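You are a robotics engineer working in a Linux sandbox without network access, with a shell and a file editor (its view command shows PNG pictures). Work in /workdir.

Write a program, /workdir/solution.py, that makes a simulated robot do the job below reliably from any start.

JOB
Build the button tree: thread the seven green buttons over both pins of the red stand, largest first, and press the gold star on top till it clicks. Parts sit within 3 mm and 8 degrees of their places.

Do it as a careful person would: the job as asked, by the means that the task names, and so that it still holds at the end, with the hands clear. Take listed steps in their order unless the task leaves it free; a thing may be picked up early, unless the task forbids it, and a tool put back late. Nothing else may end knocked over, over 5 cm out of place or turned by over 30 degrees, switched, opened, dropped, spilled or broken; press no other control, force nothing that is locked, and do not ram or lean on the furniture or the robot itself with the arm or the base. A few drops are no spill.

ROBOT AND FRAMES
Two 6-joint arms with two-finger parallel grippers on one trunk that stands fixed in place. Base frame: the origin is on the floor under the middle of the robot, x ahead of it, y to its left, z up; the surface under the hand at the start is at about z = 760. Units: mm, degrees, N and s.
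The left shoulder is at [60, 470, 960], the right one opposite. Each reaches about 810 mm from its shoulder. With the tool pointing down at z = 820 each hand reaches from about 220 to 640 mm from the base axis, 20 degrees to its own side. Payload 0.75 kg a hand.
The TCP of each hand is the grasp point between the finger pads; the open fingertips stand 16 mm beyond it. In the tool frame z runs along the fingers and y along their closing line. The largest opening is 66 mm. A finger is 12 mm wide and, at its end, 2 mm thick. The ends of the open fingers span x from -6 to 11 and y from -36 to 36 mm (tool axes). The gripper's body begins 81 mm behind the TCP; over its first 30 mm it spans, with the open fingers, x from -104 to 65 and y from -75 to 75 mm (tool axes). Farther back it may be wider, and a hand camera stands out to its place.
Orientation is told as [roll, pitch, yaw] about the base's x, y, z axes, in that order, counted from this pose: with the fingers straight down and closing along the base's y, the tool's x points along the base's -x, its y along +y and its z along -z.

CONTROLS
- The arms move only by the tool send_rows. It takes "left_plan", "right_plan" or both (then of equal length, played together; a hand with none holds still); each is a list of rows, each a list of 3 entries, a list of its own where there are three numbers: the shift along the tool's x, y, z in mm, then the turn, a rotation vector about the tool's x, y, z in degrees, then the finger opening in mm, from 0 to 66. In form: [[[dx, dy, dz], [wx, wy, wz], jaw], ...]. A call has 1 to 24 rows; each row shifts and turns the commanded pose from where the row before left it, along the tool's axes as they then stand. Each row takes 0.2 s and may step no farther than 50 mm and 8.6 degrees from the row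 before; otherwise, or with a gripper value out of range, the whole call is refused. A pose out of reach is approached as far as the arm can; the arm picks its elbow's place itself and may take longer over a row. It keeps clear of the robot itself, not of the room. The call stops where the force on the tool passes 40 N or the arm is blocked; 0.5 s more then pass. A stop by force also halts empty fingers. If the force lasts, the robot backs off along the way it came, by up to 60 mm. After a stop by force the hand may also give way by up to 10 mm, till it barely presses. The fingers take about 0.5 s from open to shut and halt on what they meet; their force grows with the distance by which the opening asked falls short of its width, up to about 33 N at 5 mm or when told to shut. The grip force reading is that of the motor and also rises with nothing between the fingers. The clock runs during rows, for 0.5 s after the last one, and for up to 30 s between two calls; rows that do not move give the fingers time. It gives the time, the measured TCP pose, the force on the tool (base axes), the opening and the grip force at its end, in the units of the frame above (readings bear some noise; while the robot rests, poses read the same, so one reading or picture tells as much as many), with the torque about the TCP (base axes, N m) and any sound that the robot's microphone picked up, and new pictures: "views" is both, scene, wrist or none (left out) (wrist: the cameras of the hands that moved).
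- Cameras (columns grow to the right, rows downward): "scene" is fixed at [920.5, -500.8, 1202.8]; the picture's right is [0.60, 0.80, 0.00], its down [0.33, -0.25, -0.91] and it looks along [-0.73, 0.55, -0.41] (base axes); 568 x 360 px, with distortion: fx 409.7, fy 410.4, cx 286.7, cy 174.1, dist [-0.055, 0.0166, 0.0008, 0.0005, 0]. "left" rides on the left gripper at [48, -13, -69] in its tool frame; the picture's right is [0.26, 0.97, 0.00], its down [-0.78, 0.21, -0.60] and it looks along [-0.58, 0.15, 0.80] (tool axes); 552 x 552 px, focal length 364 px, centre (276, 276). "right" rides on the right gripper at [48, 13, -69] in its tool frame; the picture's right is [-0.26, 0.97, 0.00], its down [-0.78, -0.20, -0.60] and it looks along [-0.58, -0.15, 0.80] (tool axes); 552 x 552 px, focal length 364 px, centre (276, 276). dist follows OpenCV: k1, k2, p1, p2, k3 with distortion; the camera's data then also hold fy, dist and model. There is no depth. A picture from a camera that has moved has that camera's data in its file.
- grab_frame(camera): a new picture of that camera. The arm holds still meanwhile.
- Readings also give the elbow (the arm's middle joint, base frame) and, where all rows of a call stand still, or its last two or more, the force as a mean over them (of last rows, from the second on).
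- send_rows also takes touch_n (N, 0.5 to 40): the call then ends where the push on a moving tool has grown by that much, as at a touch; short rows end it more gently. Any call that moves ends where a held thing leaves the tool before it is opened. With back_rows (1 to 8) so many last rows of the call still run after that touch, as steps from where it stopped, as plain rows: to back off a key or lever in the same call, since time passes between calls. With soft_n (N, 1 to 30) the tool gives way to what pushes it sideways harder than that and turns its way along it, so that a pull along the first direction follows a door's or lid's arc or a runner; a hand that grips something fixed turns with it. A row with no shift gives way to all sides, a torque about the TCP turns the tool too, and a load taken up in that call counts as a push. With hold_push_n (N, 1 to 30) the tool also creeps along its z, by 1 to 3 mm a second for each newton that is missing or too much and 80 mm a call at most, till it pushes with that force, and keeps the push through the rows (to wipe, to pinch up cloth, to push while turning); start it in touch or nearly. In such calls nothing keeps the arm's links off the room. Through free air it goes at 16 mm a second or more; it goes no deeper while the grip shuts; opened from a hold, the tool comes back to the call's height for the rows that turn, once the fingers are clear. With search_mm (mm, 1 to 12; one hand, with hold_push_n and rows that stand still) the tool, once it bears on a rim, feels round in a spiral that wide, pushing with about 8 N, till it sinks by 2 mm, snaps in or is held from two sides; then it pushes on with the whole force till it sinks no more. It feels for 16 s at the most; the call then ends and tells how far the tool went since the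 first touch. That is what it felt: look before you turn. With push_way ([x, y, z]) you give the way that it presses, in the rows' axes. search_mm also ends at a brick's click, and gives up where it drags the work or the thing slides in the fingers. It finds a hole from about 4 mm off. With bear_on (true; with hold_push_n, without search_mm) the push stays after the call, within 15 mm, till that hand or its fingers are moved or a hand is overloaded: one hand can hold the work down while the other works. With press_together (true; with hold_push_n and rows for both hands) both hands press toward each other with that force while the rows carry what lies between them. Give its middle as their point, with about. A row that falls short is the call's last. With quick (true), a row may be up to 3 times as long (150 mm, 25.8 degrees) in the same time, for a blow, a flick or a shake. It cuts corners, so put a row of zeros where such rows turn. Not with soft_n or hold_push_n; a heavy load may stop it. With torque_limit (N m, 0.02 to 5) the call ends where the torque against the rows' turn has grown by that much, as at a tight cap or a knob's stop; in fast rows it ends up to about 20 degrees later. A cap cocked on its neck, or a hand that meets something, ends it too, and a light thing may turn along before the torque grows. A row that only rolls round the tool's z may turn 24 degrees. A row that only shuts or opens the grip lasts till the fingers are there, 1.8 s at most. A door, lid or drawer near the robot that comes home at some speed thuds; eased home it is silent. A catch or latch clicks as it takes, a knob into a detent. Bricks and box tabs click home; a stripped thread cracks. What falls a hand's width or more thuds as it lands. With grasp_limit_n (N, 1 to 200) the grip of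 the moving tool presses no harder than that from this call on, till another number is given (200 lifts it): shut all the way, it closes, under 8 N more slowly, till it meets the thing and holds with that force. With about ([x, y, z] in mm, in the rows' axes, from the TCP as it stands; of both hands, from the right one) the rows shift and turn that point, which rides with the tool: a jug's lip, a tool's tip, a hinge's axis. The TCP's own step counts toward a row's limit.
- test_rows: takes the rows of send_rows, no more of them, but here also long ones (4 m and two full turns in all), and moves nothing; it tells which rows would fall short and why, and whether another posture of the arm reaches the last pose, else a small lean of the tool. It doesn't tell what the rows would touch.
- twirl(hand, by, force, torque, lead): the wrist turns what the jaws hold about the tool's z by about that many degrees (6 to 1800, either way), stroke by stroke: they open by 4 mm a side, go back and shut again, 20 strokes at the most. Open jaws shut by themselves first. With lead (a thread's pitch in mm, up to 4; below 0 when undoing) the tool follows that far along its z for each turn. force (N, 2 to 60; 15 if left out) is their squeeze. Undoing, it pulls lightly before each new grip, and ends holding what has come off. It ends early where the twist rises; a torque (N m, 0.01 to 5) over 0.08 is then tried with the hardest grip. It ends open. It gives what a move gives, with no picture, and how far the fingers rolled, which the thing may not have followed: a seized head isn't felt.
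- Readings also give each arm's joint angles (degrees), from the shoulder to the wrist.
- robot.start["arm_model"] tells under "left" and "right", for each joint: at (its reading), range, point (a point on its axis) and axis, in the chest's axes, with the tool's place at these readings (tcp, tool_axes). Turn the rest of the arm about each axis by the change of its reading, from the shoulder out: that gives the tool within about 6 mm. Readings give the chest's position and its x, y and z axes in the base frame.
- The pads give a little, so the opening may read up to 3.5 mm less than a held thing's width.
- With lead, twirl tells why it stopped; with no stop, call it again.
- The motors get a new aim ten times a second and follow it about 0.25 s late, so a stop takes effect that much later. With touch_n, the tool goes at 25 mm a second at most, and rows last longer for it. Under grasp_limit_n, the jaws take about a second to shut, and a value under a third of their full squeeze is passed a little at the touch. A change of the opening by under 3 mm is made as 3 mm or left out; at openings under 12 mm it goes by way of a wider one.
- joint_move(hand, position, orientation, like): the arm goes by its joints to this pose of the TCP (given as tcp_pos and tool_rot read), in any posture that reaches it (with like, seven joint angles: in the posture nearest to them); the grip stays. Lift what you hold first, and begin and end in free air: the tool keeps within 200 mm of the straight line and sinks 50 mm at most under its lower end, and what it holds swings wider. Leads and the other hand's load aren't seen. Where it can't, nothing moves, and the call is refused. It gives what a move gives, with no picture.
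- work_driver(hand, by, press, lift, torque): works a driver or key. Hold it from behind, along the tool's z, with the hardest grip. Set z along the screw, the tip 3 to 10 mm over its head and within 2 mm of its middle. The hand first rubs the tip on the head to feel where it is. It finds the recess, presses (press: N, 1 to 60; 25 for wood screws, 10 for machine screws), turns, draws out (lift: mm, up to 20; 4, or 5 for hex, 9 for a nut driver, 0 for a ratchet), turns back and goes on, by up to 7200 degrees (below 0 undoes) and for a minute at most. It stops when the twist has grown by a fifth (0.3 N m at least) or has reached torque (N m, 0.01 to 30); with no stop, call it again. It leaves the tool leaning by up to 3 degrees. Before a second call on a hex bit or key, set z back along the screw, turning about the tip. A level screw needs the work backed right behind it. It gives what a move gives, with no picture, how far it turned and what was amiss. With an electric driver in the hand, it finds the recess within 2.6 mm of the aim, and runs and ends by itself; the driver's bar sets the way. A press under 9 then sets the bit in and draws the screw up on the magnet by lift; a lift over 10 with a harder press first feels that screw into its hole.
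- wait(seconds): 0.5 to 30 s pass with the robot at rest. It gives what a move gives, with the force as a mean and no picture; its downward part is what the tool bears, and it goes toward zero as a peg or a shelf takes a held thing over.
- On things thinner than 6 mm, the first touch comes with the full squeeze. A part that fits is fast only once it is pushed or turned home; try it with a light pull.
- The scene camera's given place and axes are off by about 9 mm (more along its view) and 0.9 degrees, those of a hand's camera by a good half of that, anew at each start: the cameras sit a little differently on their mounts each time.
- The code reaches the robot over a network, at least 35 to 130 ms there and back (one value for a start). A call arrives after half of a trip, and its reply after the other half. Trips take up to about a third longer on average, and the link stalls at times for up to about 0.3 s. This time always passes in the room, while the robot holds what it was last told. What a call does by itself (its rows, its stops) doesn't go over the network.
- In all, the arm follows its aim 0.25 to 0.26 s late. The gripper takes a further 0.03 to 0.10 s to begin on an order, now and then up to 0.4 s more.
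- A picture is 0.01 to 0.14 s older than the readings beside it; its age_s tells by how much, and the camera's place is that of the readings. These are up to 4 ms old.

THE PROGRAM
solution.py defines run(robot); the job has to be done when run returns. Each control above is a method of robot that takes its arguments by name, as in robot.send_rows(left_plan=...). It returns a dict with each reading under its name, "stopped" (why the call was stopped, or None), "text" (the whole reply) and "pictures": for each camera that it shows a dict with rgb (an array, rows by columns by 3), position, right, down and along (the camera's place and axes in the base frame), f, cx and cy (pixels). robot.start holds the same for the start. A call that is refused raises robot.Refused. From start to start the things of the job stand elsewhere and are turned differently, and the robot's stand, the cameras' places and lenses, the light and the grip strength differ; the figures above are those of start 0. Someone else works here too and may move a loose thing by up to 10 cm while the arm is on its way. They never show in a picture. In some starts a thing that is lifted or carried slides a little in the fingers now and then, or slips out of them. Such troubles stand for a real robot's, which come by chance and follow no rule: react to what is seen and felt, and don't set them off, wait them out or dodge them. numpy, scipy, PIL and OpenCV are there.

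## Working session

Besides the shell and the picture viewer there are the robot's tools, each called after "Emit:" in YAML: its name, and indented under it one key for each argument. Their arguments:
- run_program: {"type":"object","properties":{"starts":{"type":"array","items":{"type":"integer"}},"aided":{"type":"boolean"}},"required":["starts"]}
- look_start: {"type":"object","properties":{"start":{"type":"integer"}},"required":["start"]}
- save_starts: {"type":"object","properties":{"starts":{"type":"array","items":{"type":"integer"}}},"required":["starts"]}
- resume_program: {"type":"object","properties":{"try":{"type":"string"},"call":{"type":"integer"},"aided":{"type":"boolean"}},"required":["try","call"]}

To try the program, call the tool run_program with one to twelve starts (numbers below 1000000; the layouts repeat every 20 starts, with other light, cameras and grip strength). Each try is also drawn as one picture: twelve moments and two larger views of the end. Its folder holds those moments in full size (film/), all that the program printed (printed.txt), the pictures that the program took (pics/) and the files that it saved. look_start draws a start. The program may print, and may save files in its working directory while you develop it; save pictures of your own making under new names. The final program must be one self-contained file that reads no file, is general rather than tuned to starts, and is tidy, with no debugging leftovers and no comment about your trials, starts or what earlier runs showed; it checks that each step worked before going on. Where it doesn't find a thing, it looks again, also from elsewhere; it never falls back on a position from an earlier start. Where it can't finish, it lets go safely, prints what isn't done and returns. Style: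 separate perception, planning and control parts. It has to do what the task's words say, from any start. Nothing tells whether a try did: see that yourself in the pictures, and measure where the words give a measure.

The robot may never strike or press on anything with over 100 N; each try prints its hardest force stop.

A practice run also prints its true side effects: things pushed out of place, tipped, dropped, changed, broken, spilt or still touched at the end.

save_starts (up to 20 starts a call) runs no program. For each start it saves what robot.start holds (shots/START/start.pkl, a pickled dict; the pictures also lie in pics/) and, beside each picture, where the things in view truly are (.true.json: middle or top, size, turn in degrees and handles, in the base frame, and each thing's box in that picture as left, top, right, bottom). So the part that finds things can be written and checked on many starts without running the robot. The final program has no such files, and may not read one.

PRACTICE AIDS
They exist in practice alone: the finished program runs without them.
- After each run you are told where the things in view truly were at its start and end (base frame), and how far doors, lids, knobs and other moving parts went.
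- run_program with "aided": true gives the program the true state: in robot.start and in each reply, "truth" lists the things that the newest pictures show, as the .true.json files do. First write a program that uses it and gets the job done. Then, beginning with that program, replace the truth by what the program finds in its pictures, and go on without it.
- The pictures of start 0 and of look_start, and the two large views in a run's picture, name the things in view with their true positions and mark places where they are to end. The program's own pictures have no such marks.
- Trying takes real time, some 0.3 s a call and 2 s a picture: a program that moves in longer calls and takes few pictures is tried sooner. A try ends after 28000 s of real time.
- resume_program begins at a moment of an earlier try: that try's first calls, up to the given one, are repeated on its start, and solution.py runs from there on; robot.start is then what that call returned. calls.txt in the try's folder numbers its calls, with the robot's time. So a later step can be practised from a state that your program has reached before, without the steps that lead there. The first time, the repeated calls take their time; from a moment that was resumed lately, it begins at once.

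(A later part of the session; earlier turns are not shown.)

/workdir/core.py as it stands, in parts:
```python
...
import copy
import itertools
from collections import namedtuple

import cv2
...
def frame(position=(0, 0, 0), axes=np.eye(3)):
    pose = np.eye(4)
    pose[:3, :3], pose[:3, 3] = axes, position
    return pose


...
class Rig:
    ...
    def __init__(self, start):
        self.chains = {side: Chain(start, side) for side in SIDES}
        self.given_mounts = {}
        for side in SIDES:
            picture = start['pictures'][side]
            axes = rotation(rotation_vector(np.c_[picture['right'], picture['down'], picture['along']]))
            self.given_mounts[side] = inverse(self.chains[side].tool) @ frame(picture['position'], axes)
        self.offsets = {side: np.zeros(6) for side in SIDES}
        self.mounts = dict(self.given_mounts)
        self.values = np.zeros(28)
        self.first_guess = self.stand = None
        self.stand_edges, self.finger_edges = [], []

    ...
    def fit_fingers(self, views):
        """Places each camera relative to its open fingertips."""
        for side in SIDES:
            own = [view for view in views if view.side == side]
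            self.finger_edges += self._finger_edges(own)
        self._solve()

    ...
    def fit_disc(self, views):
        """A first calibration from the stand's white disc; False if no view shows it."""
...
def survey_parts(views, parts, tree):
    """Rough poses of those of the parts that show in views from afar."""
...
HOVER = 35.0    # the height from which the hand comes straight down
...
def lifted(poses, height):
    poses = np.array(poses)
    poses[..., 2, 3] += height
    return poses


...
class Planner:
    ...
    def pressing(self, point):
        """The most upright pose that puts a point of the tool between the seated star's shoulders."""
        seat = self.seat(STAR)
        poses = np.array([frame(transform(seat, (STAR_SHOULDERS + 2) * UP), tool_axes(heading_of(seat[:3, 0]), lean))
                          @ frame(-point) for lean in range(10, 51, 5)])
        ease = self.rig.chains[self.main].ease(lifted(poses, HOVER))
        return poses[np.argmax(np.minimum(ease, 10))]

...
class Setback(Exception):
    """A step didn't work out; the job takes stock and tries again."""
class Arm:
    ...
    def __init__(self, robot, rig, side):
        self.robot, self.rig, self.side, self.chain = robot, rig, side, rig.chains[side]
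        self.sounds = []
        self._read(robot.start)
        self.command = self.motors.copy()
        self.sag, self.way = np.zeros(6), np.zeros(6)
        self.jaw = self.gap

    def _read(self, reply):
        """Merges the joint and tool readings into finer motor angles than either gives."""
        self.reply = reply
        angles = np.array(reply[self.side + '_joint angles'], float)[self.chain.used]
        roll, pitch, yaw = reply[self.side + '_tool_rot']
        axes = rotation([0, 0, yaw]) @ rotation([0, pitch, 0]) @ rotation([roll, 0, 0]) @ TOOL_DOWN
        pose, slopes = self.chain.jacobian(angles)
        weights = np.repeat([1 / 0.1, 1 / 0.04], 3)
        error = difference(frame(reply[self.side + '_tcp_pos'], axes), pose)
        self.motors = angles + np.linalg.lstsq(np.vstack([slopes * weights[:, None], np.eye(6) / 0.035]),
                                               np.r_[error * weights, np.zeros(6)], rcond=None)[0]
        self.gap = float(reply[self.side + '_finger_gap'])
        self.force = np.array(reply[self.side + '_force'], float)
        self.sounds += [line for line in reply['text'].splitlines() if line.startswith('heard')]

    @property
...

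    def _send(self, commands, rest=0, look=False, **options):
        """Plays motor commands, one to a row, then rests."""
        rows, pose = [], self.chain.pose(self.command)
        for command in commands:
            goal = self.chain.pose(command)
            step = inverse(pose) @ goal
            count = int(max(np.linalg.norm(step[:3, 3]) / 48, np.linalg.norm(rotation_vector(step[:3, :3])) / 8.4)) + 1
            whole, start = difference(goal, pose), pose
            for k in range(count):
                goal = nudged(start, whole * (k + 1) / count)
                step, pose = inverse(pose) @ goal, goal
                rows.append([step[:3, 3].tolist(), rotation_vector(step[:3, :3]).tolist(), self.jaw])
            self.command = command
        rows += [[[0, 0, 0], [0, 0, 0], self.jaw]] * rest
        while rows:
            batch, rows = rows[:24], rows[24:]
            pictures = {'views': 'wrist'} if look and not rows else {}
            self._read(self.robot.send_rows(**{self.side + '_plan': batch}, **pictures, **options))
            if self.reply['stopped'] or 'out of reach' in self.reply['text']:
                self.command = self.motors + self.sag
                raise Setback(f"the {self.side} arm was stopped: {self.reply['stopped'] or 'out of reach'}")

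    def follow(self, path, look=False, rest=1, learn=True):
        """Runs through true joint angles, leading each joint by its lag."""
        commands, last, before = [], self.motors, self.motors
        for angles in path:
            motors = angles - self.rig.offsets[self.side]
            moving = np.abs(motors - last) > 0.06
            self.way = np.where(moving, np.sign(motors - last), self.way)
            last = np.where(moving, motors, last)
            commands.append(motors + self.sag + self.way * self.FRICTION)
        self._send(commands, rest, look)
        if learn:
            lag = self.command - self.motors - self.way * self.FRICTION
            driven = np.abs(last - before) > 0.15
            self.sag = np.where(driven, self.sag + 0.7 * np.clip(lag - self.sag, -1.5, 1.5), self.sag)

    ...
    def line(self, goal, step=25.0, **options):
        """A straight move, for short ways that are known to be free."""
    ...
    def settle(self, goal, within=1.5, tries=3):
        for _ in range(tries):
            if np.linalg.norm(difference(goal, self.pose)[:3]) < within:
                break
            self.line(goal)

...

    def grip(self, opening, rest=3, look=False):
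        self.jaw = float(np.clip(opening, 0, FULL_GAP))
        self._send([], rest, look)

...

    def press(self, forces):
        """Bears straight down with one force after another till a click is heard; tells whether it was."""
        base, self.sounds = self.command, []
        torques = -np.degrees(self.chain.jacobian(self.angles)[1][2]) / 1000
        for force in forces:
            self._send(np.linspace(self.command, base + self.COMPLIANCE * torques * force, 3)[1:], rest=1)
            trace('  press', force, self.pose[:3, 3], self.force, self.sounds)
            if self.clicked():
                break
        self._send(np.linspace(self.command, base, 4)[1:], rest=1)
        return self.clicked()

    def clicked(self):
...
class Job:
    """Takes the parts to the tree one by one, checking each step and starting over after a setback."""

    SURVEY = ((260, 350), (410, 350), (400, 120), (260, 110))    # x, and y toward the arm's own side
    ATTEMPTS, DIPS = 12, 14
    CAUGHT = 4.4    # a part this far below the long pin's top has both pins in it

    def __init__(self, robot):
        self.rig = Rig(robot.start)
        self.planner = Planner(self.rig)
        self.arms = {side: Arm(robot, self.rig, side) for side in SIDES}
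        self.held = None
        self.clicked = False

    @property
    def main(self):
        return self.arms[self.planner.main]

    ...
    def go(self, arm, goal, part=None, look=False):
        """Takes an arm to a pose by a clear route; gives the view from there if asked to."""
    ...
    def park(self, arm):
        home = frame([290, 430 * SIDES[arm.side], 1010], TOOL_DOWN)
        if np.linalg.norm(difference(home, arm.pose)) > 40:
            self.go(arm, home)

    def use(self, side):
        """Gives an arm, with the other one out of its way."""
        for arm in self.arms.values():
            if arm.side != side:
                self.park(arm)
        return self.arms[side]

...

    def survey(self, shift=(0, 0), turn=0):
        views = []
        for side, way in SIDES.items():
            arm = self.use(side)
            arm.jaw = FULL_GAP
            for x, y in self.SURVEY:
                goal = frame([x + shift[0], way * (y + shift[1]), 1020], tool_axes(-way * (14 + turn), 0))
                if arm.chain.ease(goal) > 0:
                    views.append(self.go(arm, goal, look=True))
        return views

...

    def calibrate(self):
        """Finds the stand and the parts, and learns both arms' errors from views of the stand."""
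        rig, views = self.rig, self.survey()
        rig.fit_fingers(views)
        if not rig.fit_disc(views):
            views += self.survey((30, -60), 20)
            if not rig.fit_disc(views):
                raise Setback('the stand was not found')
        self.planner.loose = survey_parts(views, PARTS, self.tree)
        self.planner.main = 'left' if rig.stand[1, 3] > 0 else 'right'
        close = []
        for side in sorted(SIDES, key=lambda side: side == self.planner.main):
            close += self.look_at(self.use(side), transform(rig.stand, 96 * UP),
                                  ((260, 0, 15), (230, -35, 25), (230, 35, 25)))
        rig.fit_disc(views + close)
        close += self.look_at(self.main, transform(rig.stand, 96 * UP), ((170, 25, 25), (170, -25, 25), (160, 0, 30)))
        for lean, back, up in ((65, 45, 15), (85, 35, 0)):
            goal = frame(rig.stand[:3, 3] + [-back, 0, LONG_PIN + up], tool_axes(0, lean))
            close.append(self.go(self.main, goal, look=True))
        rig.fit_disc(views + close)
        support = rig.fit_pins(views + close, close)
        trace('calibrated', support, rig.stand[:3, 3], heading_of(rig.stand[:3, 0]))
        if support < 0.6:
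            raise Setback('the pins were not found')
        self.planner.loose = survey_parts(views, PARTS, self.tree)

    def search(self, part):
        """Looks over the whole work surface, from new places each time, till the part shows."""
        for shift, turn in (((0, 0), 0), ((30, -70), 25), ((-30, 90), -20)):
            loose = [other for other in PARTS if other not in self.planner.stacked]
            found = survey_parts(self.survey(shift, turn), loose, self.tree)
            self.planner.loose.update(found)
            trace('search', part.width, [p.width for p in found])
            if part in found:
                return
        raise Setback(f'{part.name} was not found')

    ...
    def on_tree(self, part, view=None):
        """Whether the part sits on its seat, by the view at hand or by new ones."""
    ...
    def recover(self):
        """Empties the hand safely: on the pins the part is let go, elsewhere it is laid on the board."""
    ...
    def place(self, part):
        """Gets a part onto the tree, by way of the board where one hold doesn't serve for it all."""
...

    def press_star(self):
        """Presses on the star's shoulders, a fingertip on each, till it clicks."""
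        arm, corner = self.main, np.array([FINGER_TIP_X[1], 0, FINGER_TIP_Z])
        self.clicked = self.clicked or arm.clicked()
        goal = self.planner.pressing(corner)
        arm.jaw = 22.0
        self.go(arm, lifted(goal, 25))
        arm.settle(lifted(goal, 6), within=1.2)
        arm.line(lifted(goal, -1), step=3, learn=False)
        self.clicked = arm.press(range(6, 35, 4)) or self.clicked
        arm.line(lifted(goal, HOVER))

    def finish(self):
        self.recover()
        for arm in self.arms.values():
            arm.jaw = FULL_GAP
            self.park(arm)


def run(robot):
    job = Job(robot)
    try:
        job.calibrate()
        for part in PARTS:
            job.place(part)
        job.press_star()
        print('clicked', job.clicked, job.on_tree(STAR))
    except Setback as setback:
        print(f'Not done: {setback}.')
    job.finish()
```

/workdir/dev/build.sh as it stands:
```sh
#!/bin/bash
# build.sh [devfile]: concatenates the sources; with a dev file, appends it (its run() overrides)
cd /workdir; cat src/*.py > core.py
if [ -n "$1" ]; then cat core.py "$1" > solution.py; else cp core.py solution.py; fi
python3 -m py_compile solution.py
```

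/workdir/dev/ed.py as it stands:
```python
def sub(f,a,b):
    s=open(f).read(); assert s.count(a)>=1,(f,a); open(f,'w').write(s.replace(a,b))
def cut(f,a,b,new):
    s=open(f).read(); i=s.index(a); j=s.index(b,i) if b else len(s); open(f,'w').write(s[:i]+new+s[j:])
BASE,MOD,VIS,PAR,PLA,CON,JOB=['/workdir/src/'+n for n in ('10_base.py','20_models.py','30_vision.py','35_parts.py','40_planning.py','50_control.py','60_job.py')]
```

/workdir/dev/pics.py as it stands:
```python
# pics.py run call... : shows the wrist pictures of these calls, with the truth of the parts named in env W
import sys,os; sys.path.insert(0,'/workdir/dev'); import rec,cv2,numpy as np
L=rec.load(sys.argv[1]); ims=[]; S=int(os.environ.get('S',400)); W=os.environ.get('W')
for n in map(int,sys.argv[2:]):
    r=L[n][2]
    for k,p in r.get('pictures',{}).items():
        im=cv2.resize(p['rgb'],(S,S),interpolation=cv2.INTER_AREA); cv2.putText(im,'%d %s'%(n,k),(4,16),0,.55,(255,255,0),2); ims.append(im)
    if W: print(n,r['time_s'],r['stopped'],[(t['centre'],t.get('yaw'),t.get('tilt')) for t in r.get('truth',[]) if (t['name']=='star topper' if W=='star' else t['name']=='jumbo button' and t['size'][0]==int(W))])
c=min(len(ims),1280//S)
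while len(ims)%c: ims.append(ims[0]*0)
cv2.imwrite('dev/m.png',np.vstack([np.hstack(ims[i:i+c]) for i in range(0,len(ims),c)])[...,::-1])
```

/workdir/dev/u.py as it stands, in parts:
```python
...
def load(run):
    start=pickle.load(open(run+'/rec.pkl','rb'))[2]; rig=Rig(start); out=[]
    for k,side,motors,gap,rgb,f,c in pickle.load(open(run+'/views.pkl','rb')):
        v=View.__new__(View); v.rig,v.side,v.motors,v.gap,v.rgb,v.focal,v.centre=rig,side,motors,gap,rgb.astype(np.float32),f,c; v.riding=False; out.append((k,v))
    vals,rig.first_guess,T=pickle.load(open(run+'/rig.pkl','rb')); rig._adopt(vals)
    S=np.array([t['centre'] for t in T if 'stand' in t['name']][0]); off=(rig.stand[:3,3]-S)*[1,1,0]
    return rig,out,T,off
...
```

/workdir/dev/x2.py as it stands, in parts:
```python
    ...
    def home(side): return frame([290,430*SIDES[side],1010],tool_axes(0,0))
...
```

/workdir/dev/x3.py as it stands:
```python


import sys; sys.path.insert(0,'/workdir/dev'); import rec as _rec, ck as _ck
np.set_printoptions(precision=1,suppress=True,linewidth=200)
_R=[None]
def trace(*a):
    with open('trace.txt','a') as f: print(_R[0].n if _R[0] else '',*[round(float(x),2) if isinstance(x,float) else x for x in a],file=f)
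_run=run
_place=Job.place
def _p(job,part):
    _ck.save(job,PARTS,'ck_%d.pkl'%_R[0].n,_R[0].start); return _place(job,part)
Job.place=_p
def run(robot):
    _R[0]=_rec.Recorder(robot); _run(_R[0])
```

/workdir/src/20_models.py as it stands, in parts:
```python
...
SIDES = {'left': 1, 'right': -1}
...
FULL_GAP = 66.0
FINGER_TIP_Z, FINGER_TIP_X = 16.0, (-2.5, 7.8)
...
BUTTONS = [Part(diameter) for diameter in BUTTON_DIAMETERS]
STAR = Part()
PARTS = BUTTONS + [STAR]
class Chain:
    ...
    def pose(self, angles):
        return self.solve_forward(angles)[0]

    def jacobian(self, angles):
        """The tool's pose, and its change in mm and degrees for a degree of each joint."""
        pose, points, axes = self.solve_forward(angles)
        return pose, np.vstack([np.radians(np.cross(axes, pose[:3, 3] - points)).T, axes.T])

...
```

View /workdir/dev/m.png

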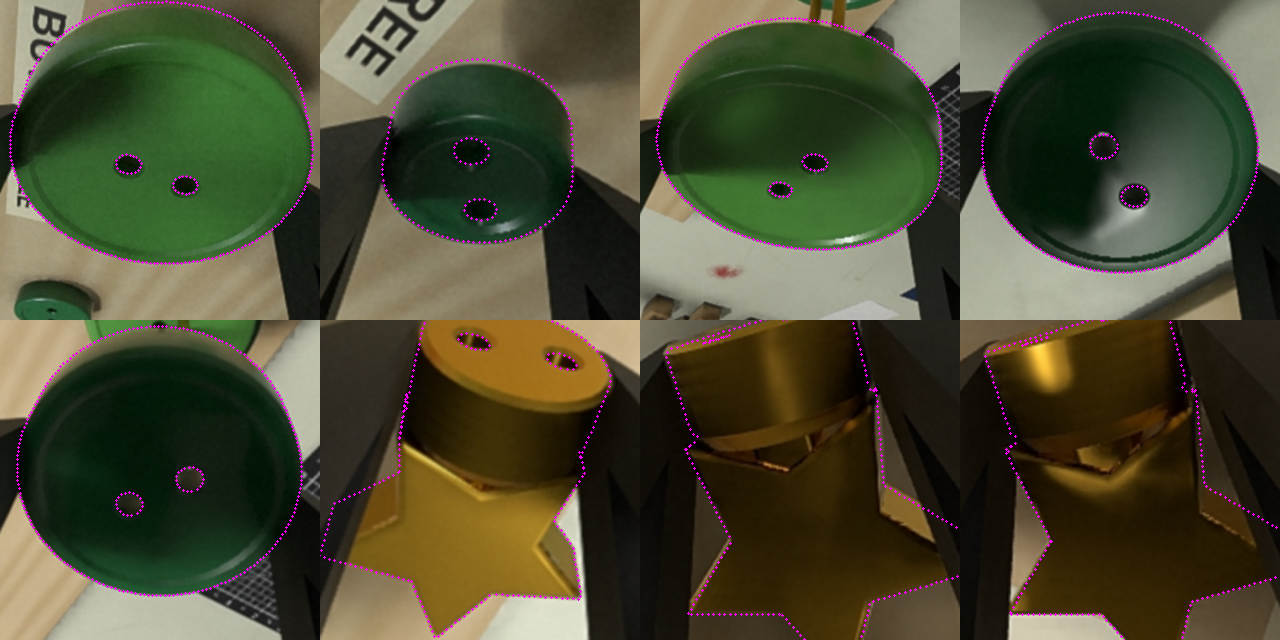

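```bash
cd /workdir/dev; cat > e40.py <<'EOF'
from ed import *
sub(VIS,'''        self.offsets = {side: np.zeros(6) for side in SIDES}
        self.mounts = dict(self.given_mounts)
''','''        self.forget()

    def forget(self):
        self.offsets = {side: np.zeros(6) for side in SIDES}
        self.mounts = dict(self.given_mounts)
''')
sub(JOB,'''    ATTEMPTS, DIPS = 12, 14
''','''    VARIATIONS = ((0, 0, 0), (30, -70, 25), (-30, 90, -20))      # shifts and turn of a repeated survey
    ATTEMPTS, DIPS, PRESSES = 12, 14, 4
''')
sub(JOB,'''    def survey(self, shift=(0, 0), turn=0):
        views = []
''','''    def survey(self, ahead, aside, turn):
        views = []
''')
sub(JOB,'''frame([x + shift[0], way * (y + shift[1]), 1020]''','''frame([x + ahead, way * (y + aside), 1020]''')
cut(JOB,'    def calibrate(self):','        self.planner.loose = survey_parts(views, PARTS, self.tree)\n        self.planner.main','''    def calibrate(self):
        """Finds the stand and the parts, looking again from other places if the first views don't tell."""
        for variation in self.VARIATIONS:
            self.rig.forget()
            views = self.survey(*variation)
            self.rig.fit_fingers(views)
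            if self.rig.fit_disc(views) and self.study_stand(views):
                return
            self.park_both()
        raise Setback('the stand and its pins were not found')

    def study_stand(self, views):
        """Learns both arms' errors from close views of the stand; tells whether the pins bear them out."""
        rig = self.rig
''')
sub(JOB,'''        if support < 0.6:
            raise Setback('the pins were not found')
        self.planner.loose = survey_parts(views, PARTS, self.tree)
''','''        self.planner.loose = survey_parts(views, PARTS, self.tree)
        return support > 0.6
''')
sub(JOB,'''        for shift, turn in (((0, 0), 0), ((30, -70), 25), ((-30, 90), -20)):
''','''        for variation in self.VARIATIONS:
''')
sub(JOB,'self.survey(shift, turn)','self.survey(*variation)')
sub(JOB,'''    def use(self, side):''','''    def park_both(self):
        for arm in self.arms.values():
            arm.jaw = FULL_GAP
            self.park(arm)

    def use(self, side):''')
sub(JOB,'''        self.held = None
        self.clicked = False
''','''        self.held = None
''')
cut(JOB,'    def press_star(self):',None,'''    def press_star(self):
        """Presses on the star's shoulders, a fingertip on each, till it clicks."""
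        arm, corner = self.main, np.array([FINGER_TIP_X[1], 0, FINGER_TIP_Z])
        goal = self.planner.pressing(corner)
        arm.jaw = 22.0
        self.go(arm, lifted(goal, 25))
        arm.settle(lifted(goal, 6), within=1.2)
        try:
            arm.line(lifted(goal, -1), step=3, learn=False)
            arm.press(range(6, 35, 4))
        finally:
            arm.line(lifted(goal, HOVER), learn=False)

    def top_off(self):
        """Puts the star on and presses it till it has clicked and is seen in its place."""
        for _ in range(self.PRESSES):
            if STAR not in self.planner.stacked:
                self.main.clicked = False
                self.place(STAR)
            try:
                self.press_star()
            except Setback as setback:
                print(f'Checking the star: {setback}.')
            if not self.on_tree(STAR):
                self.planner.stacked.remove(STAR)
            elif self.main.clicked:
                return
        raise Setback('the star did not click home')

    def build(self):
        self.calibrate()
        for part in BUTTONS:
            self.place(part)
        self.top_off()

    def withdraw(self):
        """Lays down whatever is held and takes both hands clear."""
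        for _ in range(3):
            try:
                self.recover()
                self.park_both()
                return
            except Setback as setback:
                print(f'While withdrawing: {setback}.')


def run(robot):
    job = Job(robot)
    try:
        job.build()
        print('Done: the seven buttons are threaded and the star has clicked home.')
    except Setback as setback:
        missing = [part.name for part in PARTS if part not in job.planner.stacked]
        print(f'Not done: {setback}. Not on the tree: {", ".join(missing) or "nothing"}.')
    finally:
        job.withdraw()
''')
sub(CON,'''        self.sounds = []
        self._read''','''        self.clicked = False
        self._read''')
sub(CON,'''        self.sounds += [line for line in reply['text'].splitlines() if line.startswith('heard')]
''','''        self.clicked |= bool(re.search(r'^heard.*(click|snap)', reply['text'], re.MULTILINE))
''')
cut(CON,'    def press(self, forces):',None,'''    def press(self, forces):
        """Bears straight down with one force after another till a click has been heard, then eases off."""
        base = self.command
        torques = -np.degrees(self.chain.jacobian(self.angles)[1][2]) / 1000
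        for force in forces:
            self._send(np.linspace(self.command, base + self.COMPLIANCE * torques * force, 3)[1:], rest=1)
            trace('  press', force, self.pose[:3, 3], self.force, self.clicked)
            if self.clicked:
                break
        self._send(np.linspace(self.command, base, 4)[1:], rest=1)

''')
sub(CON,'''            self._read(self.robot.send_rows(**{self.side + '_plan': batch}, **pictures, **options))
''','''            self._read(self.robot.send_rows(**{self.side + '_plan': batch}, **pictures))
''')
sub(CON,'look=False, **options):\n        """Plays','look=False):\n        """Plays')
sub(BASE,'import itertools\n','import itertools\nimport re\n')
EOF
python3 e40.py; cd ..; grep -h "heard" -r runs/012_start*/calls.txt | sort | uniq -c | head; python3 - <<'EOF'
import sys; sys.path.insert(0,'/workdir/dev'); import rec,collections
c=collections.Counter()
for s in (0,2,3,4,5,6):
    L=rec.load(f'runs/012_start{s}')
    for n,(a,k,r) in enumerate(L):
        for l in r['text'].splitlines():
            if ':' not in l or not l.startswith(('left','right','chest','time')): c[l[:150]]+=1
print(c.most_common(30))
EOF
```

```text
[('heard: snap', 5), ('heard: thud, thud', 1)]
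```

```bash
cd /workdir/dev; cat > e41.py <<'EOF'
from ed import *
sub(CON,"        self.clicked = False\n        self._read","        self.clicks = 0\n        self._read")
sub(CON,"self.clicked |= bool(re.search(r'^heard.*(click|snap)', reply['text'], re.MULTILINE))","self.clicks += len(re.findall(r'^heard.*(click|snap)', reply['text'], re.MULTILINE))")
sub(CON,"till a click has been heard, then eases off","till it clicks, then eases off")
sub(CON,"        base = self.command\n        torques","        base, clicks = self.command, self.clicks\n        torques")
sub(CON,"self.force, self.clicked)\n            if self.clicked:","self.force, self.clicks)\n            if self.clicks > clicks:")
sub(JOB,"self.main.clicked = False","self.main.clicks = 0")
sub(JOB,"elif self.main.clicked:","elif self.main.clicks:")
cut(CON,"        while rows:","    def follow(",'''        while rows:
            batch, rows = rows[:24], rows[24:]
            self._play(batch, {'views': 'wrist'} if look and not rows else {})

    def _play(self, rows, options):
        try:
            self._read(self.robot.send_rows(**{self.side + '_plan': rows}, **options))
            trouble = self.reply['stopped'] or ('out of reach' if 'out of reach' in self.reply['text'] else None)
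        except self.robot.Refused as refusal:
            trouble = refusal
        if trouble:
            self.command = self.motors + self.sag
            raise Setback(f'the {self.side} arm was stopped ({trouble})')

''')
EOF
python3 e41.py; cd ..; dev/build.sh dev/x3.py
```

```text
(no output)
```

Emit:
run_program:
  starts: [6,7,8,9,10,11]
  aided: true

```text
start 6: the program ran to its end; ended at 396 s after 202 calls; force stops 0; side effects: none; picture: runs/013_start6/film.png
truly, at the start (base frame, mm): jumbo button middle [486.0, -186.0, 774.0], turned 97.0 degrees; jumbo button middle [389.0, 378.0, 774.0], turned -21.0 degrees; jumbo button middle [354.0, 178.0, 774.0], turned -81.0 degrees; jumbo button middle [496.0, -27.0, 774.0], turned -5.0 degrees; jumbo button middle [457.0, 191.0, 774.0], turned -123.0 degrees; jumbo button middle [343.0, -67.0, 774.0], turned -78.0 degrees; jumbo button middle [534.0, 190.0, 772.0], turned -42.0 degrees; star topper middle [310.0, 84.0, 774.0], turned 146.0 degrees; foam square backing paper middle [622.0, 285.0, 764.0], turned -73.0 degrees; foam square backing paper middle [620.0, 271.0, 764.0], turned -73.0 degrees; foam square backing paper middle [621.0, 265.0, 764.0], turned -73.0 degrees; foam square backing paper middle [623.0, 259.0, 765.0], turned -73.0 degrees; tree stand middle [465.0, 100.0, 842.0], turned -90.0 degrees; foam square backing paper middle [625.0, 253.0, 765.0], turned -73.0 degrees; foam square backing paper middle [633.0, 249.0, 765.0], turned -73.0 degrees; foam square backing paper middle [635.0, 243.0, 765.0], turned -73.0 degrees
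truly, at the end (base frame, mm): jumbo button middle [465.0, 101.0, 840.0], turned -93.0 degrees; jumbo button middle [465.0, 101.0, 850.0], turned 90.0 degrees; jumbo button middle [465.0, 101.0, 860.0], turned -90.0 degrees; jumbo button middle [465.0, 101.0, 870.0], turned -90.0 degrees; jumbo button middle [465.0, 101.0, 880.0], turned -90.0 degrees; jumbo button middle [465.0, 101.0, 890.0], turned -90.0 degrees; jumbo button middle [465.0, 101.0, 900.0], turned -89.0 degrees; star topper middle [465.0, 101.0, 931.0], turned 89.0 degrees; snow stamp middle [585.0, -420.0, 773.0], turned -88.0 degrees; noel stamp middle [635.0, -460.0, 773.0], turned -98.0 degrees; joy stamp middle [640.0, -395.0, 773.0], turned -85.0 degrees; tree stand middle [465.0, 101.0, 842.0], turned -90.0 degrees; button tree board middle [425.0, 100.0, 769.0], turned -90.0 degrees
Done: the seven buttons are threaded and the star has clicked home.

start 7: the program ran to its end; ended at 500 s after 222 calls; force stops 0; side effects: none; picture: runs/013_start7/film.png
truly, at the start (base frame, mm): jumbo button middle [490.0, -188.0, 774.0], turned 3.0 degrees; jumbo button middle [486.0, 28.0, 774.0], turned 98.0 degrees; jumbo button middle [449.0, 148.0, 774.0], turned 63.0 degrees; jumbo button middle [404.0, -386.0, 774.0], turned 106.0 degrees; jumbo button middle [310.0, 30.0, 771.0], turned -35.0 degrees; jumbo button middle [326.0, -267.0, 774.0], turned -81.0 degrees; jumbo button middle [515.0, 194.0, 774.0], turned -169.0 degrees; star topper middle [381.0, -306.0, 779.0], turned -100.0 degrees; tree stand middle [465.0, -100.0, 842.0], turned -90.0 degrees; button tree board middle [425.0, -100.0, 769.0], turned -90.0 degrees; paper top hat middle [681.0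, -99.0, 764.0], turned -3.0 degrees; white card scrap middle [695.0, -99.0, 762.0], its own corners [[665.0, -36.0, 762.0], [660.0, -163.0, 762.0], [733.0, -162.0, 762.0], [731.0, -35.0, 762.0]], 100% lying open; foam square sheet middle [639.0, 80.0, 763.0], turned -73.0 degrees
truly, at the end (base frame, mm): jumbo button middle [462.0, -99.0, 840.0], turned -90.0 degrees; jumbo button middle [462.0, -99.0, 850.0], turned 90.0 degrees; jumbo button middle [462.0, -99.0, 860.0], turned -90.0 degrees; jumbo button middle [462.0, -99.0, 870.0], turned -90.0 degrees; jumbo button middle [462.0, -99.0, 880.0], turned -90.0 degrees; jumbo button middle [462.0, -100.0, 890.0], turned 90.0 degrees; jumbo button middle [462.0, -100.0, 900.0], turned 90.0 degrees; star topper middle [462.0, -99.0, 931.0], turned 87.0 degrees; snow stamp middle [585.0, -620.0, 773.0], turned -88.0 degrees; tree stand middle [462.0, -99.0, 842.0], turned -90.0 degrees; button tree board middle [424.0, -98.0, 769.0], turned -90.0 degrees
Trying again: the 25 mm button has moved.
Trying again: the fingers missed the star.
Done: the seven buttons are threaded and the star has clicked home.

start 8: the program ran to its end; ended at 413 s after 202 calls; force stops 0; side effects: none; picture: runs/013_start8/film.png
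truly, at the start (base frame, mm): jumbo button middle [444.0, 104.0, 774.0], turned -145.0 degrees; jumbo button middle [289.0, -12.0, 774.0], turned 161.0 degrees; jumbo button middle [306.0, -107.0, 774.0], turned -173.0 degrees; jumbo button middle [381.0, -375.0, 770.0], turned 86.0 degrees; jumbo button middle [483.0, 217.0, 773.0], turned -50.0 degrees; jumbo button middle [362.0, 45.0, 774.0], turned 115.0 degrees; jumbo button middle [350.0, 113.0, 774.0], turned -15.0 degrees; star topper middle [323.0, -242.0, 779.0], turned 117.0 degrees; tree stand middle [415.0, -50.0, 842.0], turned -90.0 degrees; button tree board middle [375.0, -50.0, 769.0], turned -90.0 degrees; foam square sheet middle [589.0, 130.0, 763.0], turned -73.0 degrees; paper top hat middle [631.0, -48.0, 764.0], turned -3.0 degrees; white card scrap middle [645.0, -49.0, 762.0], its own corners [[615.0, 15.0, 762.0], [610.0, -113.0, 762.0], [683.0, -112.0, 762.0], [681.0, 15.0, 762.0]], 100% lying open
truly, at the end (base frame, mm): jumbo button middle [413.0, -51.0, 840.0], turned -89.0 degrees; jumbo button middle [413.0, -51.0, 850.0], turned -89.0 degrees; jumbo button middle [413.0, -51.0, 860.0], turned -89.0 degrees; jumbo button middle [413.0, -51.0, 870.0], turned -89.0 degrees; jumbo button middle [413.0, -51.0, 880.0], turned 91.0 degrees; jumbo button middle [413.0, -51.0, 890.0], turned 91.0 degrees; jumbo button middle [414.0, -50.0, 900.0], turned -89.0 degrees; star topper middle [414.0, -50.0, 931.0], turned 90.0 degrees; snow stamp middle [535.0, -570.0, 773.0], turned -88.0 degrees; joy stamp middle [590.0, -545.0, 773.0], turned -85.0 degrees; noel stamp middle [585.0, -610.0, 773.0], turned -98.0 degrees; tree stand middle [414.0, -50.0, 842.0], turned -89.0 degrees
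Done: the seven buttons are threaded and the star has clicked home.

start 9: the program ran to its end; ended at 478 s after 228 calls; force stops 0; side effects: none; picture: runs/013_start9/film.png
truly, at the start (base frame, mm): jumbo button middle [329.0, -111.0, 774.0], turned 80.0 degrees; jumbo button middle [391.0, 72.0, 774.0], turned -51.0 degrees; jumbo button middle [257.0, -21.0, 771.0], turned 49.0 degrees; jumbo button middle [290.0, -437.0, 774.0], turned 103.0 degrees; jumbo button middle [472.0, -2.0, 774.0], turned -164.0 degrees; jumbo button middle [407.0, -368.0, 774.0], turned -31.0 degrees; jumbo button middle [353.0, 153.0, 774.0], turned -76.0 degrees; star topper middle [492.0, -78.0, 775.0], turned 74.0 degrees; tree stand middle [415.0, -150.0, 842.0], turned -90.0 degrees; button tree board middle [375.0, -150.0, 769.0], turned -90.0 degrees; foam square sheet middle [589.0, 30.0, 763.0], turned -73.0 degrees; paper top hat middle [631.0, -149.0, 764.0], turned -3.0 degrees; white card scrap middle [645.0, -149.0, 762.0], its own corners [[614.0, -86.0, 762.0], [610.0, -213.0, 762.0], [683.0, -212.0, 762.0], [681.0, -85.0, 762.0]], 100% lying open; clear tape runner cap middle [678.0, -31.0, 768.0], turned 46.0 degrees
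truly, at the end (base frame, mm): jumbo button middle [415.0, -151.0, 840.0], turned 89.0 degrees; jumbo button middle [415.0, -151.0, 850.0], turned -91.0 degrees; jumbo button middle [415.0, -151.0, 860.0], turned -91.0 degrees; jumbo button middle [415.0, -151.0, 870.0], turned -91.0 degrees; jumbo button middle [415.0, -151.0, 880.0], turned 89.0 degrees; jumbo button middle [415.0, -151.0, 890.0], turned -91.0 degrees; jumbo button middle [415.0, -151.0, 900.0], turned -91.0 degrees; star topper middle [415.0, -151.0, 931.0], turned 90.0 degrees; tree stand middle [415.0, -151.0, 842.0], turned -91.0 degrees; button tree board middle [376.0, -150.0, 769.0], turned -90.0 degrees; red card front middle [595.0, 465.0, 760.0], turned -87.0 degrees; snow stamp middle [535.0, -670.0, 773.0], turned -88.0 degrees; joy stamp middle [590.0, -645.0, 773.0], turned -85.0 degrees
Done: the seven buttons are threaded and the star has clicked home.

start 10: the program ran to its end; ended at 547 s after 258 calls; force stops 0; side effects: none; picture: runs/013_start10/film.png
truly, at the start (base frame, mm): jumbo button middle [433.0, -51.0, 774.0], turned -49.0 degrees; jumbo button middle [329.0, 192.0, 774.0], turned -116.0 degrees; jumbo button middle [318.0, 72.0, 774.0], turned -78.0 degrees; jumbo button middle [271.0, -264.0, 773.0], turned 29.0 degrees; jumbo button middle [271.0, -107.0, 774.0], turned 13.0 degrees; jumbo button middle [394.0, -251.0, 774.0], turned 142.0 degrees; jumbo button middle [263.0, 7.0, 771.0], turned -39.0 degrees; star topper middle [465.0, -275.0, 775.0], turned -5.0 degrees; tree stand middle [415.0, 50.0, 842.0], turned -90.0 degrees; button tree board middle [375.0, 50.0, 769.0], turned -90.0 degrees; snow stamp middle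 [535.0, -470.0, 773.0], turned -88.0 degrees; joy stamp middle [590.0, -445.0, 773.0], turned -85.0 degrees
truly, at the end (base frame, mm): jumbo button middle [413.0, 51.0, 840.0], turned -92.0 degrees; jumbo button middle [413.0, 51.0, 850.0], turned 88.0 degrees; jumbo button middle [413.0, 51.0, 860.0], turned -92.0 degrees; jumbo button middle [413.0, 51.0, 870.0], turned 88.0 degrees; jumbo button middle [413.0, 51.0, 880.0], turned 88.0 degrees; jumbo button middle [413.0, 51.0, 890.0], turned 88.0 degrees; jumbo button middle [413.0, 51.0, 900.0], turned 88.0 degrees; star topper middle [413.0, 50.0, 931.0], turned 88.0 degrees; snow stamp middle [535.0, -470.0, 773.0], turned -88.0 degrees; joy stamp middle [590.0, -445.0, 773.0], turned -85.0 degrees; noel stamp middle [585.0, -510.0, 773.0], turned -98.0 degrees; wash brush middle [615.0, -593.0, 765.0], turned -90.0 degrees
Done: the seven buttons are threaded and the star has clicked home.

start 11: the program ran to its end; ended at 372 s after 183 calls; force stops 0; side effects: none; picture: runs/013_start11/film.png
truly, at the start (base frame, mm): jumbo button middle [461.0, -183.0, 774.0], turned -164.0 degrees; jumbo button middle [469.0, 63.0, 774.0], turned 107.0 degrees; jumbo button middle [284.0, 26.0, 774.0], turned -19.0 degrees; jumbo button middle [312.0, -297.0, 774.0], turned -134.0 degrees; jumbo button middle [315.0, -162.0, 774.0], turned -131.0 degrees; jumbo button middle [338.0, -376.0, 774.0], turned -16.0 degrees; jumbo button middle [390.0, -2.0, 774.0], turned -20.0 degrees; star topper middle [353.0, -225.0, 779.0], turned 101.0 degrees; tree stand middle [415.0, -100.0, 842.0], turned -90.0 degrees; button tree board middle [375.0, -100.0, 769.0], turned -90.0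 degrees; paper top hat middle [631.0, -98.0, 764.0], turned -3.0 degrees; white card scrap middle [645.0, -99.0, 762.0], its own corners [[615.0, -35.0, 762.0], [610.0, -163.0, 762.0], [683.0, -162.0, 762.0], [681.0, -35.0, 762.0]], 100% lying open; foam square sheet middle [589.0, 80.0, 763.0], turned -73.0 degrees; tape runner middle [753.0, -251.0, 770.0], turned -71.0 degrees; snow stamp middle [535.0, -620.0, 773.0], turned -88.0 degrees; joy stamp middle [590.0, -595.0, 773.0], turned -85.0 degrees
truly, at the end (base frame, mm): jumbo button middle [415.0, -101.0, 840.0], turned 90.0 degrees; jumbo button middle [415.0, -101.0, 850.0], turned 90.0 degrees; jumbo button middle [415.0, -101.0, 860.0], turned -90.0 degrees; jumbo button middle [415.0, -101.0, 870.0], turned 90.0 degrees; jumbo button middle [415.0, -101.0, 880.0], turned -90.0 degrees; jumbo button middle [415.0, -101.0, 890.0], turned -90.0 degrees; jumbo button middle [415.0, -101.0, 900.0], turned 90.0 degrees; star topper middle [415.0, -101.0, 931.0], turned 90.0 degrees; snow stamp middle [535.0, -620.0, 773.0], turned -88.0 degrees; tree stand middle [415.0, -101.0, 842.0], turned -90.0 degrees; joy stamp middle [590.0, -595.0, 773.0], turned -85.0 degrees; button tree board middle [376.0, -99.0, 769.0], turned -90.0 degrees; noel stamp middle [585.0, -660.0, 773.0], turned -98.0 degrees
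Done: the seven buttons are threaded and the star has clicked home.
```

```bash
cd /workdir; for s in 6 7 8 9 10 11; do echo "== $s"; grep -E "calibrated|dip [1-9]|SETBACK|ROUTE|pins None|seated None|search|relay" runs/013_start$s/trace.txt | cut -c1-150; grep press runs/013_start$s/trace.txt | tail -1; done
```

```text
== 6
22 calibrated 0.97 [465.3 102.3 770.7] 0.24
26 pick 58 right relay 1.0 [ 0.6 -0.1 -0.6 -0.2 -0.2  0.2]
67   pins None
88   pins None
198   press 14 [468.5 103.8 960. ] [-0.8  0.3 16.3] 1
== 7
24 calibrated 0.96 [465.9 -99.8 771.4] 0.24
61 pick 46 left relay 1.0 [ 0.1 -0.1 -0.2  0.2 -0.6  0.1]
148 pick 25 left relay 0.2 [ 0.7  2.6 -0.7  0.1 -0.1 30. ]
148 SETBACK the 25 mm button has moved
151 pick 25 left relay 0.99 [ 0.3  0.5  0.5  0.2 -0.7 -2.1]
193 SETBACK the fingers missed the star
218   press 18 [468.4 -99.2 961. ] [-2.5 -1.9 18.4] 1
== 8
23 calibrated 0.97 [412.5 -55.5 769.8] -0.37
103 pick 35 left relay 1.0 [-0.5  0.9 -1.6  0.6  0.1 -0.3]
198   press 14 [413.2 -56.2 959.6] [-4.7 -5.1 13.7] 1
== 9
24 calibrated 0.82 [ 419.9 -141.8  767.5] 0.6
80   dip 1 [-0.3  0.7  0.2] [-0.2  0.8 -0.6 -0.4  0.6 -0.4] [-6.9 -5.4 10.5]
87   dip 2 [ 0.6 -0.2  1.6] [ 1.  -0.7 -0.7 -0.3  0.4  0. ] [-6.1 -5.6 10.8]
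91   dip 3 [0.7 0.  0.5] [ -1.   -1.1 -11.5  -1.5   1.5  -0.1] [ 0.5 -0.4  3.8]
184 search 24 [24]
187 ROUTE 3.83 [406.5 -40.2 917.5] [481.8 -62.4 826.1] 45.58 5.17
188 pick 24 right relay 0.88 [-0.1  0.7  0.2 -0.3 -0.1 -0.2]
224   press 14 [ 425.2 -142.2  957.9] [ 5.4  2.8 20.1] 1
== 10
22 calibrated 0.97 [414.9  54.8 769.9] 0.25
26 pick 58 right relay 1.0 [-0.   0.3  0.3 -0.6 -0.1 -1.5]
101 pick 40 right relay 1.0 [ 0.6 -1.3  0.1 -0.3 -0.4 -0.4]
158 pick 30 right relay 1.0 [-0.9 -0.4  0.2 -1.1 -0.   0.2]
215 pick 24 right relay 0.89 [-1.8 -1.3 -0.4  1.  -0.2  0.2]
254   press 22 [413.8  55.6 958.9] [ 2.  -3.4 17. ] 1
== 11
24 calibrated 0.96 [417.2 -96.8 769. ] 0.3
179   press 26 [418.4 -99.1 958.7] [ 0.6  1.6 18. ] 1
```

View /workdir/runs/013_start7/film.png

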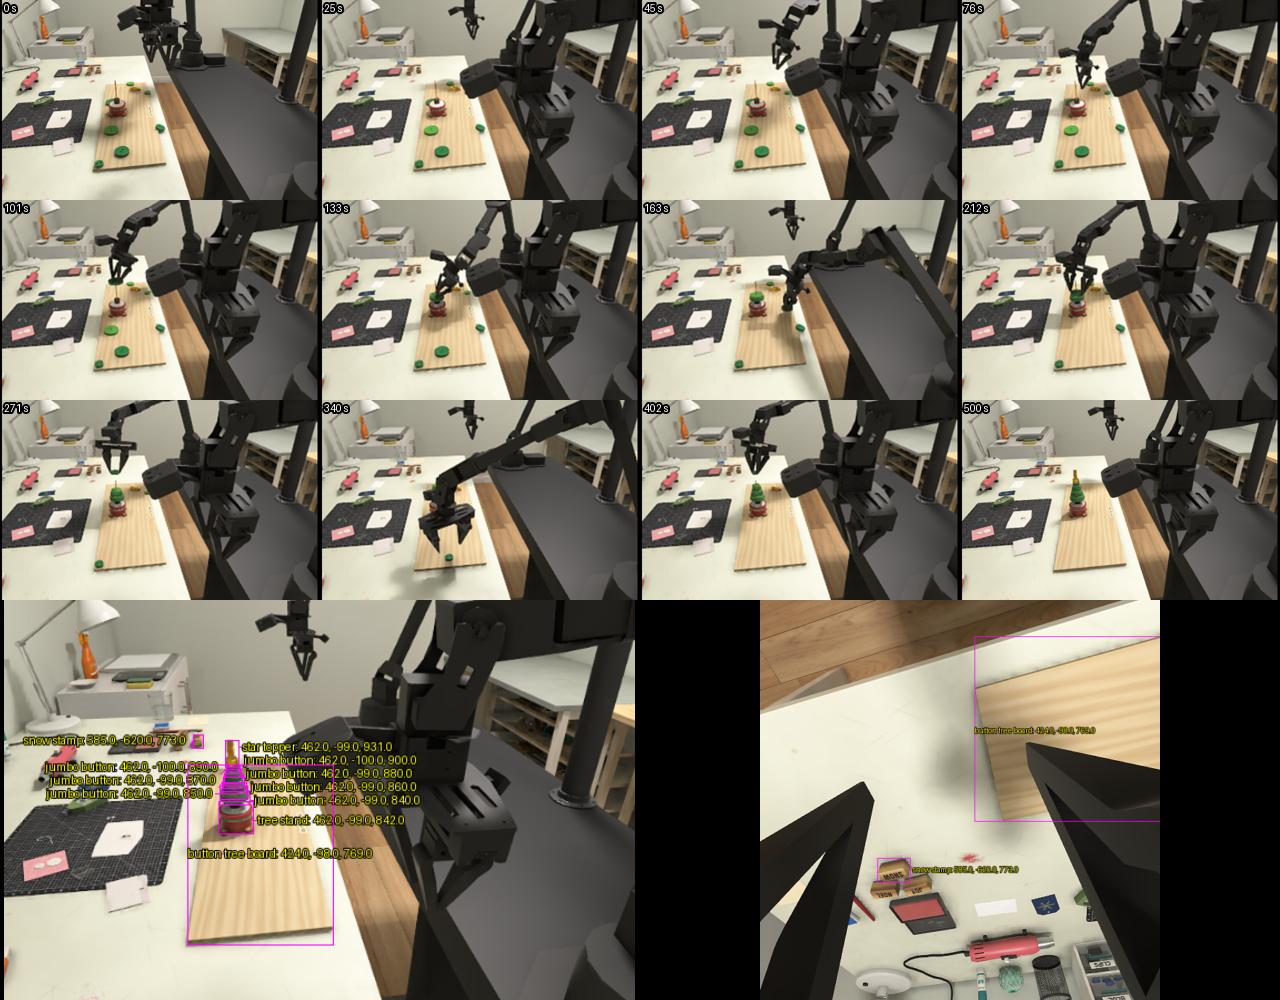

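```bash
cd /workdir; sed -n '/^148/,$p' runs/013_start7/trace.txt | cut -c1-140; python3 - <<'EOF'
import sys; sys.path.insert(0,'/workdir/dev'); import rec
for s in (7,8,10,11):
    L=rec.load(f'runs/013_start{s}'); last={}
    for n,(a,k,r) in enumerate(L):
        for t in r.get('truth',[]):
            if t['name'] in('tree stand','button tree board'):
                v=(tuple(t['centre'][:2]),t['yaw'])
                if last.get(t['name'])!=v: print(s,n,t['name'],v); last[t['name']]=v
EOF
W=25 python3 dev/pics.py runs/013_start7 146 147 148 149 150 151
```

```text
148 pick 25 left relay 0.2 [ 0.7  2.6 -0.7  0.1 -0.1 30. ]
148 SETBACK the 25 mm button has moved
151 pick 25 left relay 0.99 [ 0.3  0.5  0.5  0.2 -0.7 -2.1]
156   grip [-0.4 -0.3 -0.4  0.1  0.  -0.2] 23.8
157   hold [ 0.   0.  -0.  -0.8 -0.6  0.5]
169 pick 25 right direct 1.0 [-0.2  0.   0.  -0.1 -0.1 -1.7]
172   grip [-0.2 -0.7  0.3  0.  -0.1 -0.3] 24.0
173   hold [-0.2 -0.  -0.3  0.  -0.5 -0.4]
175   pins [-0.1 -0.6  0.2  0.  -0.   0.4]
178   dip 0 [-0.1  0.4  0.7] [ -1.3  -0.1 -12.   -1.1   1.    0.3] [ 0.7 -0.6  2.9]
180   down [-1.1 -0.9  0.4] [ 2.9  3.9 -3.5]
182   seated [-0.1  0.1  0.6 -1.7 -1.5 -0.4]
185 pick 24 right direct 0.89 [-0.1  0.1 -0.9  1.6 -0.8  0.5]
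191   grip [ 1.2  0.6  1.2  0.  -0.2  0.3] 25.5
193 SETBACK the fingers missed the star
197 pick 24 right direct 0.89 [ 0.4  0.2 -1.1  1.3 -0.7  0.3]
201   grip [ 0.6  0.9  0.7  0.1 -0.1 -0. ] 24.8
202   hold [-0.5 -0.7 -0.7 -1.8  1.  -2.3]
205   hold [ 0.1  0.2  0.6 -6.8  2.3  0.9]
205   pins [-0.2  1.   0.6 -0.  -0.   0.1]
208   dip 0 [ 0.6  0.2 -0.7] [ 0.4  1.6 -6.9 -0.8  0.5 -0.3] [-3.  -3.9  6.1]
210   seated [ 1.7  0.2  3.  -0.1  0.1 -2.2]
215   press 6 [468.4 -99.1 962.3] [ 0.7  2.  10.5] 0
216   press 10 [468.3 -99.2 962.2] [-7.9 -6.9  9.3] 0
217   press 14 [468.3 -99.2 962. ] [-2.8 -1.7 16.1] 0
218   press 18 [468.4 -99.2 961. ] [-2.5 -1.9 18.4] 1
221   seated [-0.9 -0.6  2.  -0.1  0.  -3.8]
7 0 tree stand ((465.0, -100.0), -90.0)
7 0 button tree board ((425.0, -100.0), -90.0)
7 38 tree stand ((464.0, -101.0), -90.0)
7 39 tree stand ((465.0, -101.0), -90.0)
7 67 tree stand ((464.0, -101.0), -90.0)
7 73 tree stand ((464.0, -100.0), -90.0)
7 88 tree stand ((463.0, -101.0), -90.0)
7 89 tree stand ((464.0, -101.0), -90.0)
7 105 tree stand ((463.0, -101.0), -90.0)
7 134 button tree board ((423.0, -99.0), -90.0)
7 134 tree stand ((462.0, -100.0), -90.0)
7 140 tree stand ((461.0, -101.0), -90.0)
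7 141 tree stand ((462.0, -100.0), -90.0)
7 178 tree stand ((461.0, -100.0), -90.0)
7 179 tree stand ((462.0, -100.0), -90.0)
7 180 tree stand ((461.0, -101.0), -90.0)
7 181 tree stand ((462.0, -100.0), -90.0)
7 192 button tree board ((424.0, -98.0), -90.0)
7 192 tree stand ((462.0, -99.0), -90.0)
8 0 tree stand ((415.0, -50.0), -90.0)
8 0 button tree board ((375.0, -50.0), -90.0)
8 73 tree stand ((414.0, -51.0), -90.0)
8 74 tree stand ((414.0, -50.0), -90.0)
8 130 tree stand ((414.0, -51.0), -90.0)
8 131 tree stand ((414.0, -50.0), -90.0)
8 148 tree stand ((414.0, -51.0), -90.0)
8 149 tree stand ((414.0, -50.0), -90.0)
8 150 tree stand ((414.0, -51.0), -90.0)
8 151 tree stand ((414.0, -50.0), -90.0)
8 171 tree stand ((413.0, -51.0), -90.0)
8 172 tree stand ((414.0, -50.0), -89.0)
8 173 tree stand ((414.0, -51.0), -89.0)
8 174 tree stand ((414.0, -50.0), -89.0)
10 0 tree stand ((415.0, 50.0), -90.0)
10 0 button tree board ((375.0, 50.0), -90.0)
10 55 tree stand ((414.0, 51.0), -91.0)
10 71 tree stand ((414.0, 50.0), -91.0)
10 150 tree stand ((413.0, 51.0), -91.0)
10 151 tree stand ((414.0, 50.0), -91.0)
10 186 tree stand ((413.0, 51.0), -91.0)
10 187 tree stand ((414.0, 50.0), -91.0)
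10 207 tree stand ((413.0, 50.0), -91.0)
10 209 tree stand ((414.0, 50.0), -91.0)
10 210 tree stand ((413.0, 50.0), -91.0)
10 250 tree stand ((413.0, 51.0), -91.0)
10 253 tree stand ((413.0, 50.0), -91.0)
10 254 tree stand ((413.0, 51.0), -91.0)
10 255 tree stand ((413.0, 50.0), -91.0)
11 0 tree stand ((415.0, -100.0), -90.0)
11 0 button tree board ((375.0, -100.0), -90.0)
11 38 tree stand ((414.0, -100.0), -90.0)
11 39 tree stand ((415.0, -100.0), -90.0)
11 58 tree stand ((414.0, -101.0), -90.0)
11 59 tree stand ((415.0, -100.0), -90.0)
11 60 tree stand ((415.0, -99.0), -90.0)
11 74 tree stand ((415.0, -100.0), -90.0)
11 75 tree stand ((415.0, -101.0), -90.0)
11 76 tree stand ((414.0, -101.0), -90.0)
11 77 tree stand ((415.0, -101.0), -90.0)
11 93 tree stand ((414.0, -101.0), -90.0)
11 139 button tree board ((376.0, -99.0), -90.0)
11 139 tree stand ((415.0, -100.0), -90.0)
11 147 tree stand ((415.0, -101.0), -90.0)
11 165 tree stand ((415.0, -100.0), -90.0)
11 166 tree stand ((415.0, -101.0), -90.0)
146 328.6 None [([433.0, 179.0, 774.0], -169.0, 0)]
147 331.2 None [([428.0, 178.0, 774.0], -169.0, 0)]
148 334.8 None [([428.0, 178.0, 774.0], -169.0, 0)]
149 339.9 None [([428.0, 178.0, 774.0], -169.0, 0)]
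150 342.5 None [([428.0, 178.0, 774.0], -169.0, 0)]
151 348.7 None [([428.0, 178.0, 774.0], -169.0, 0)]
```

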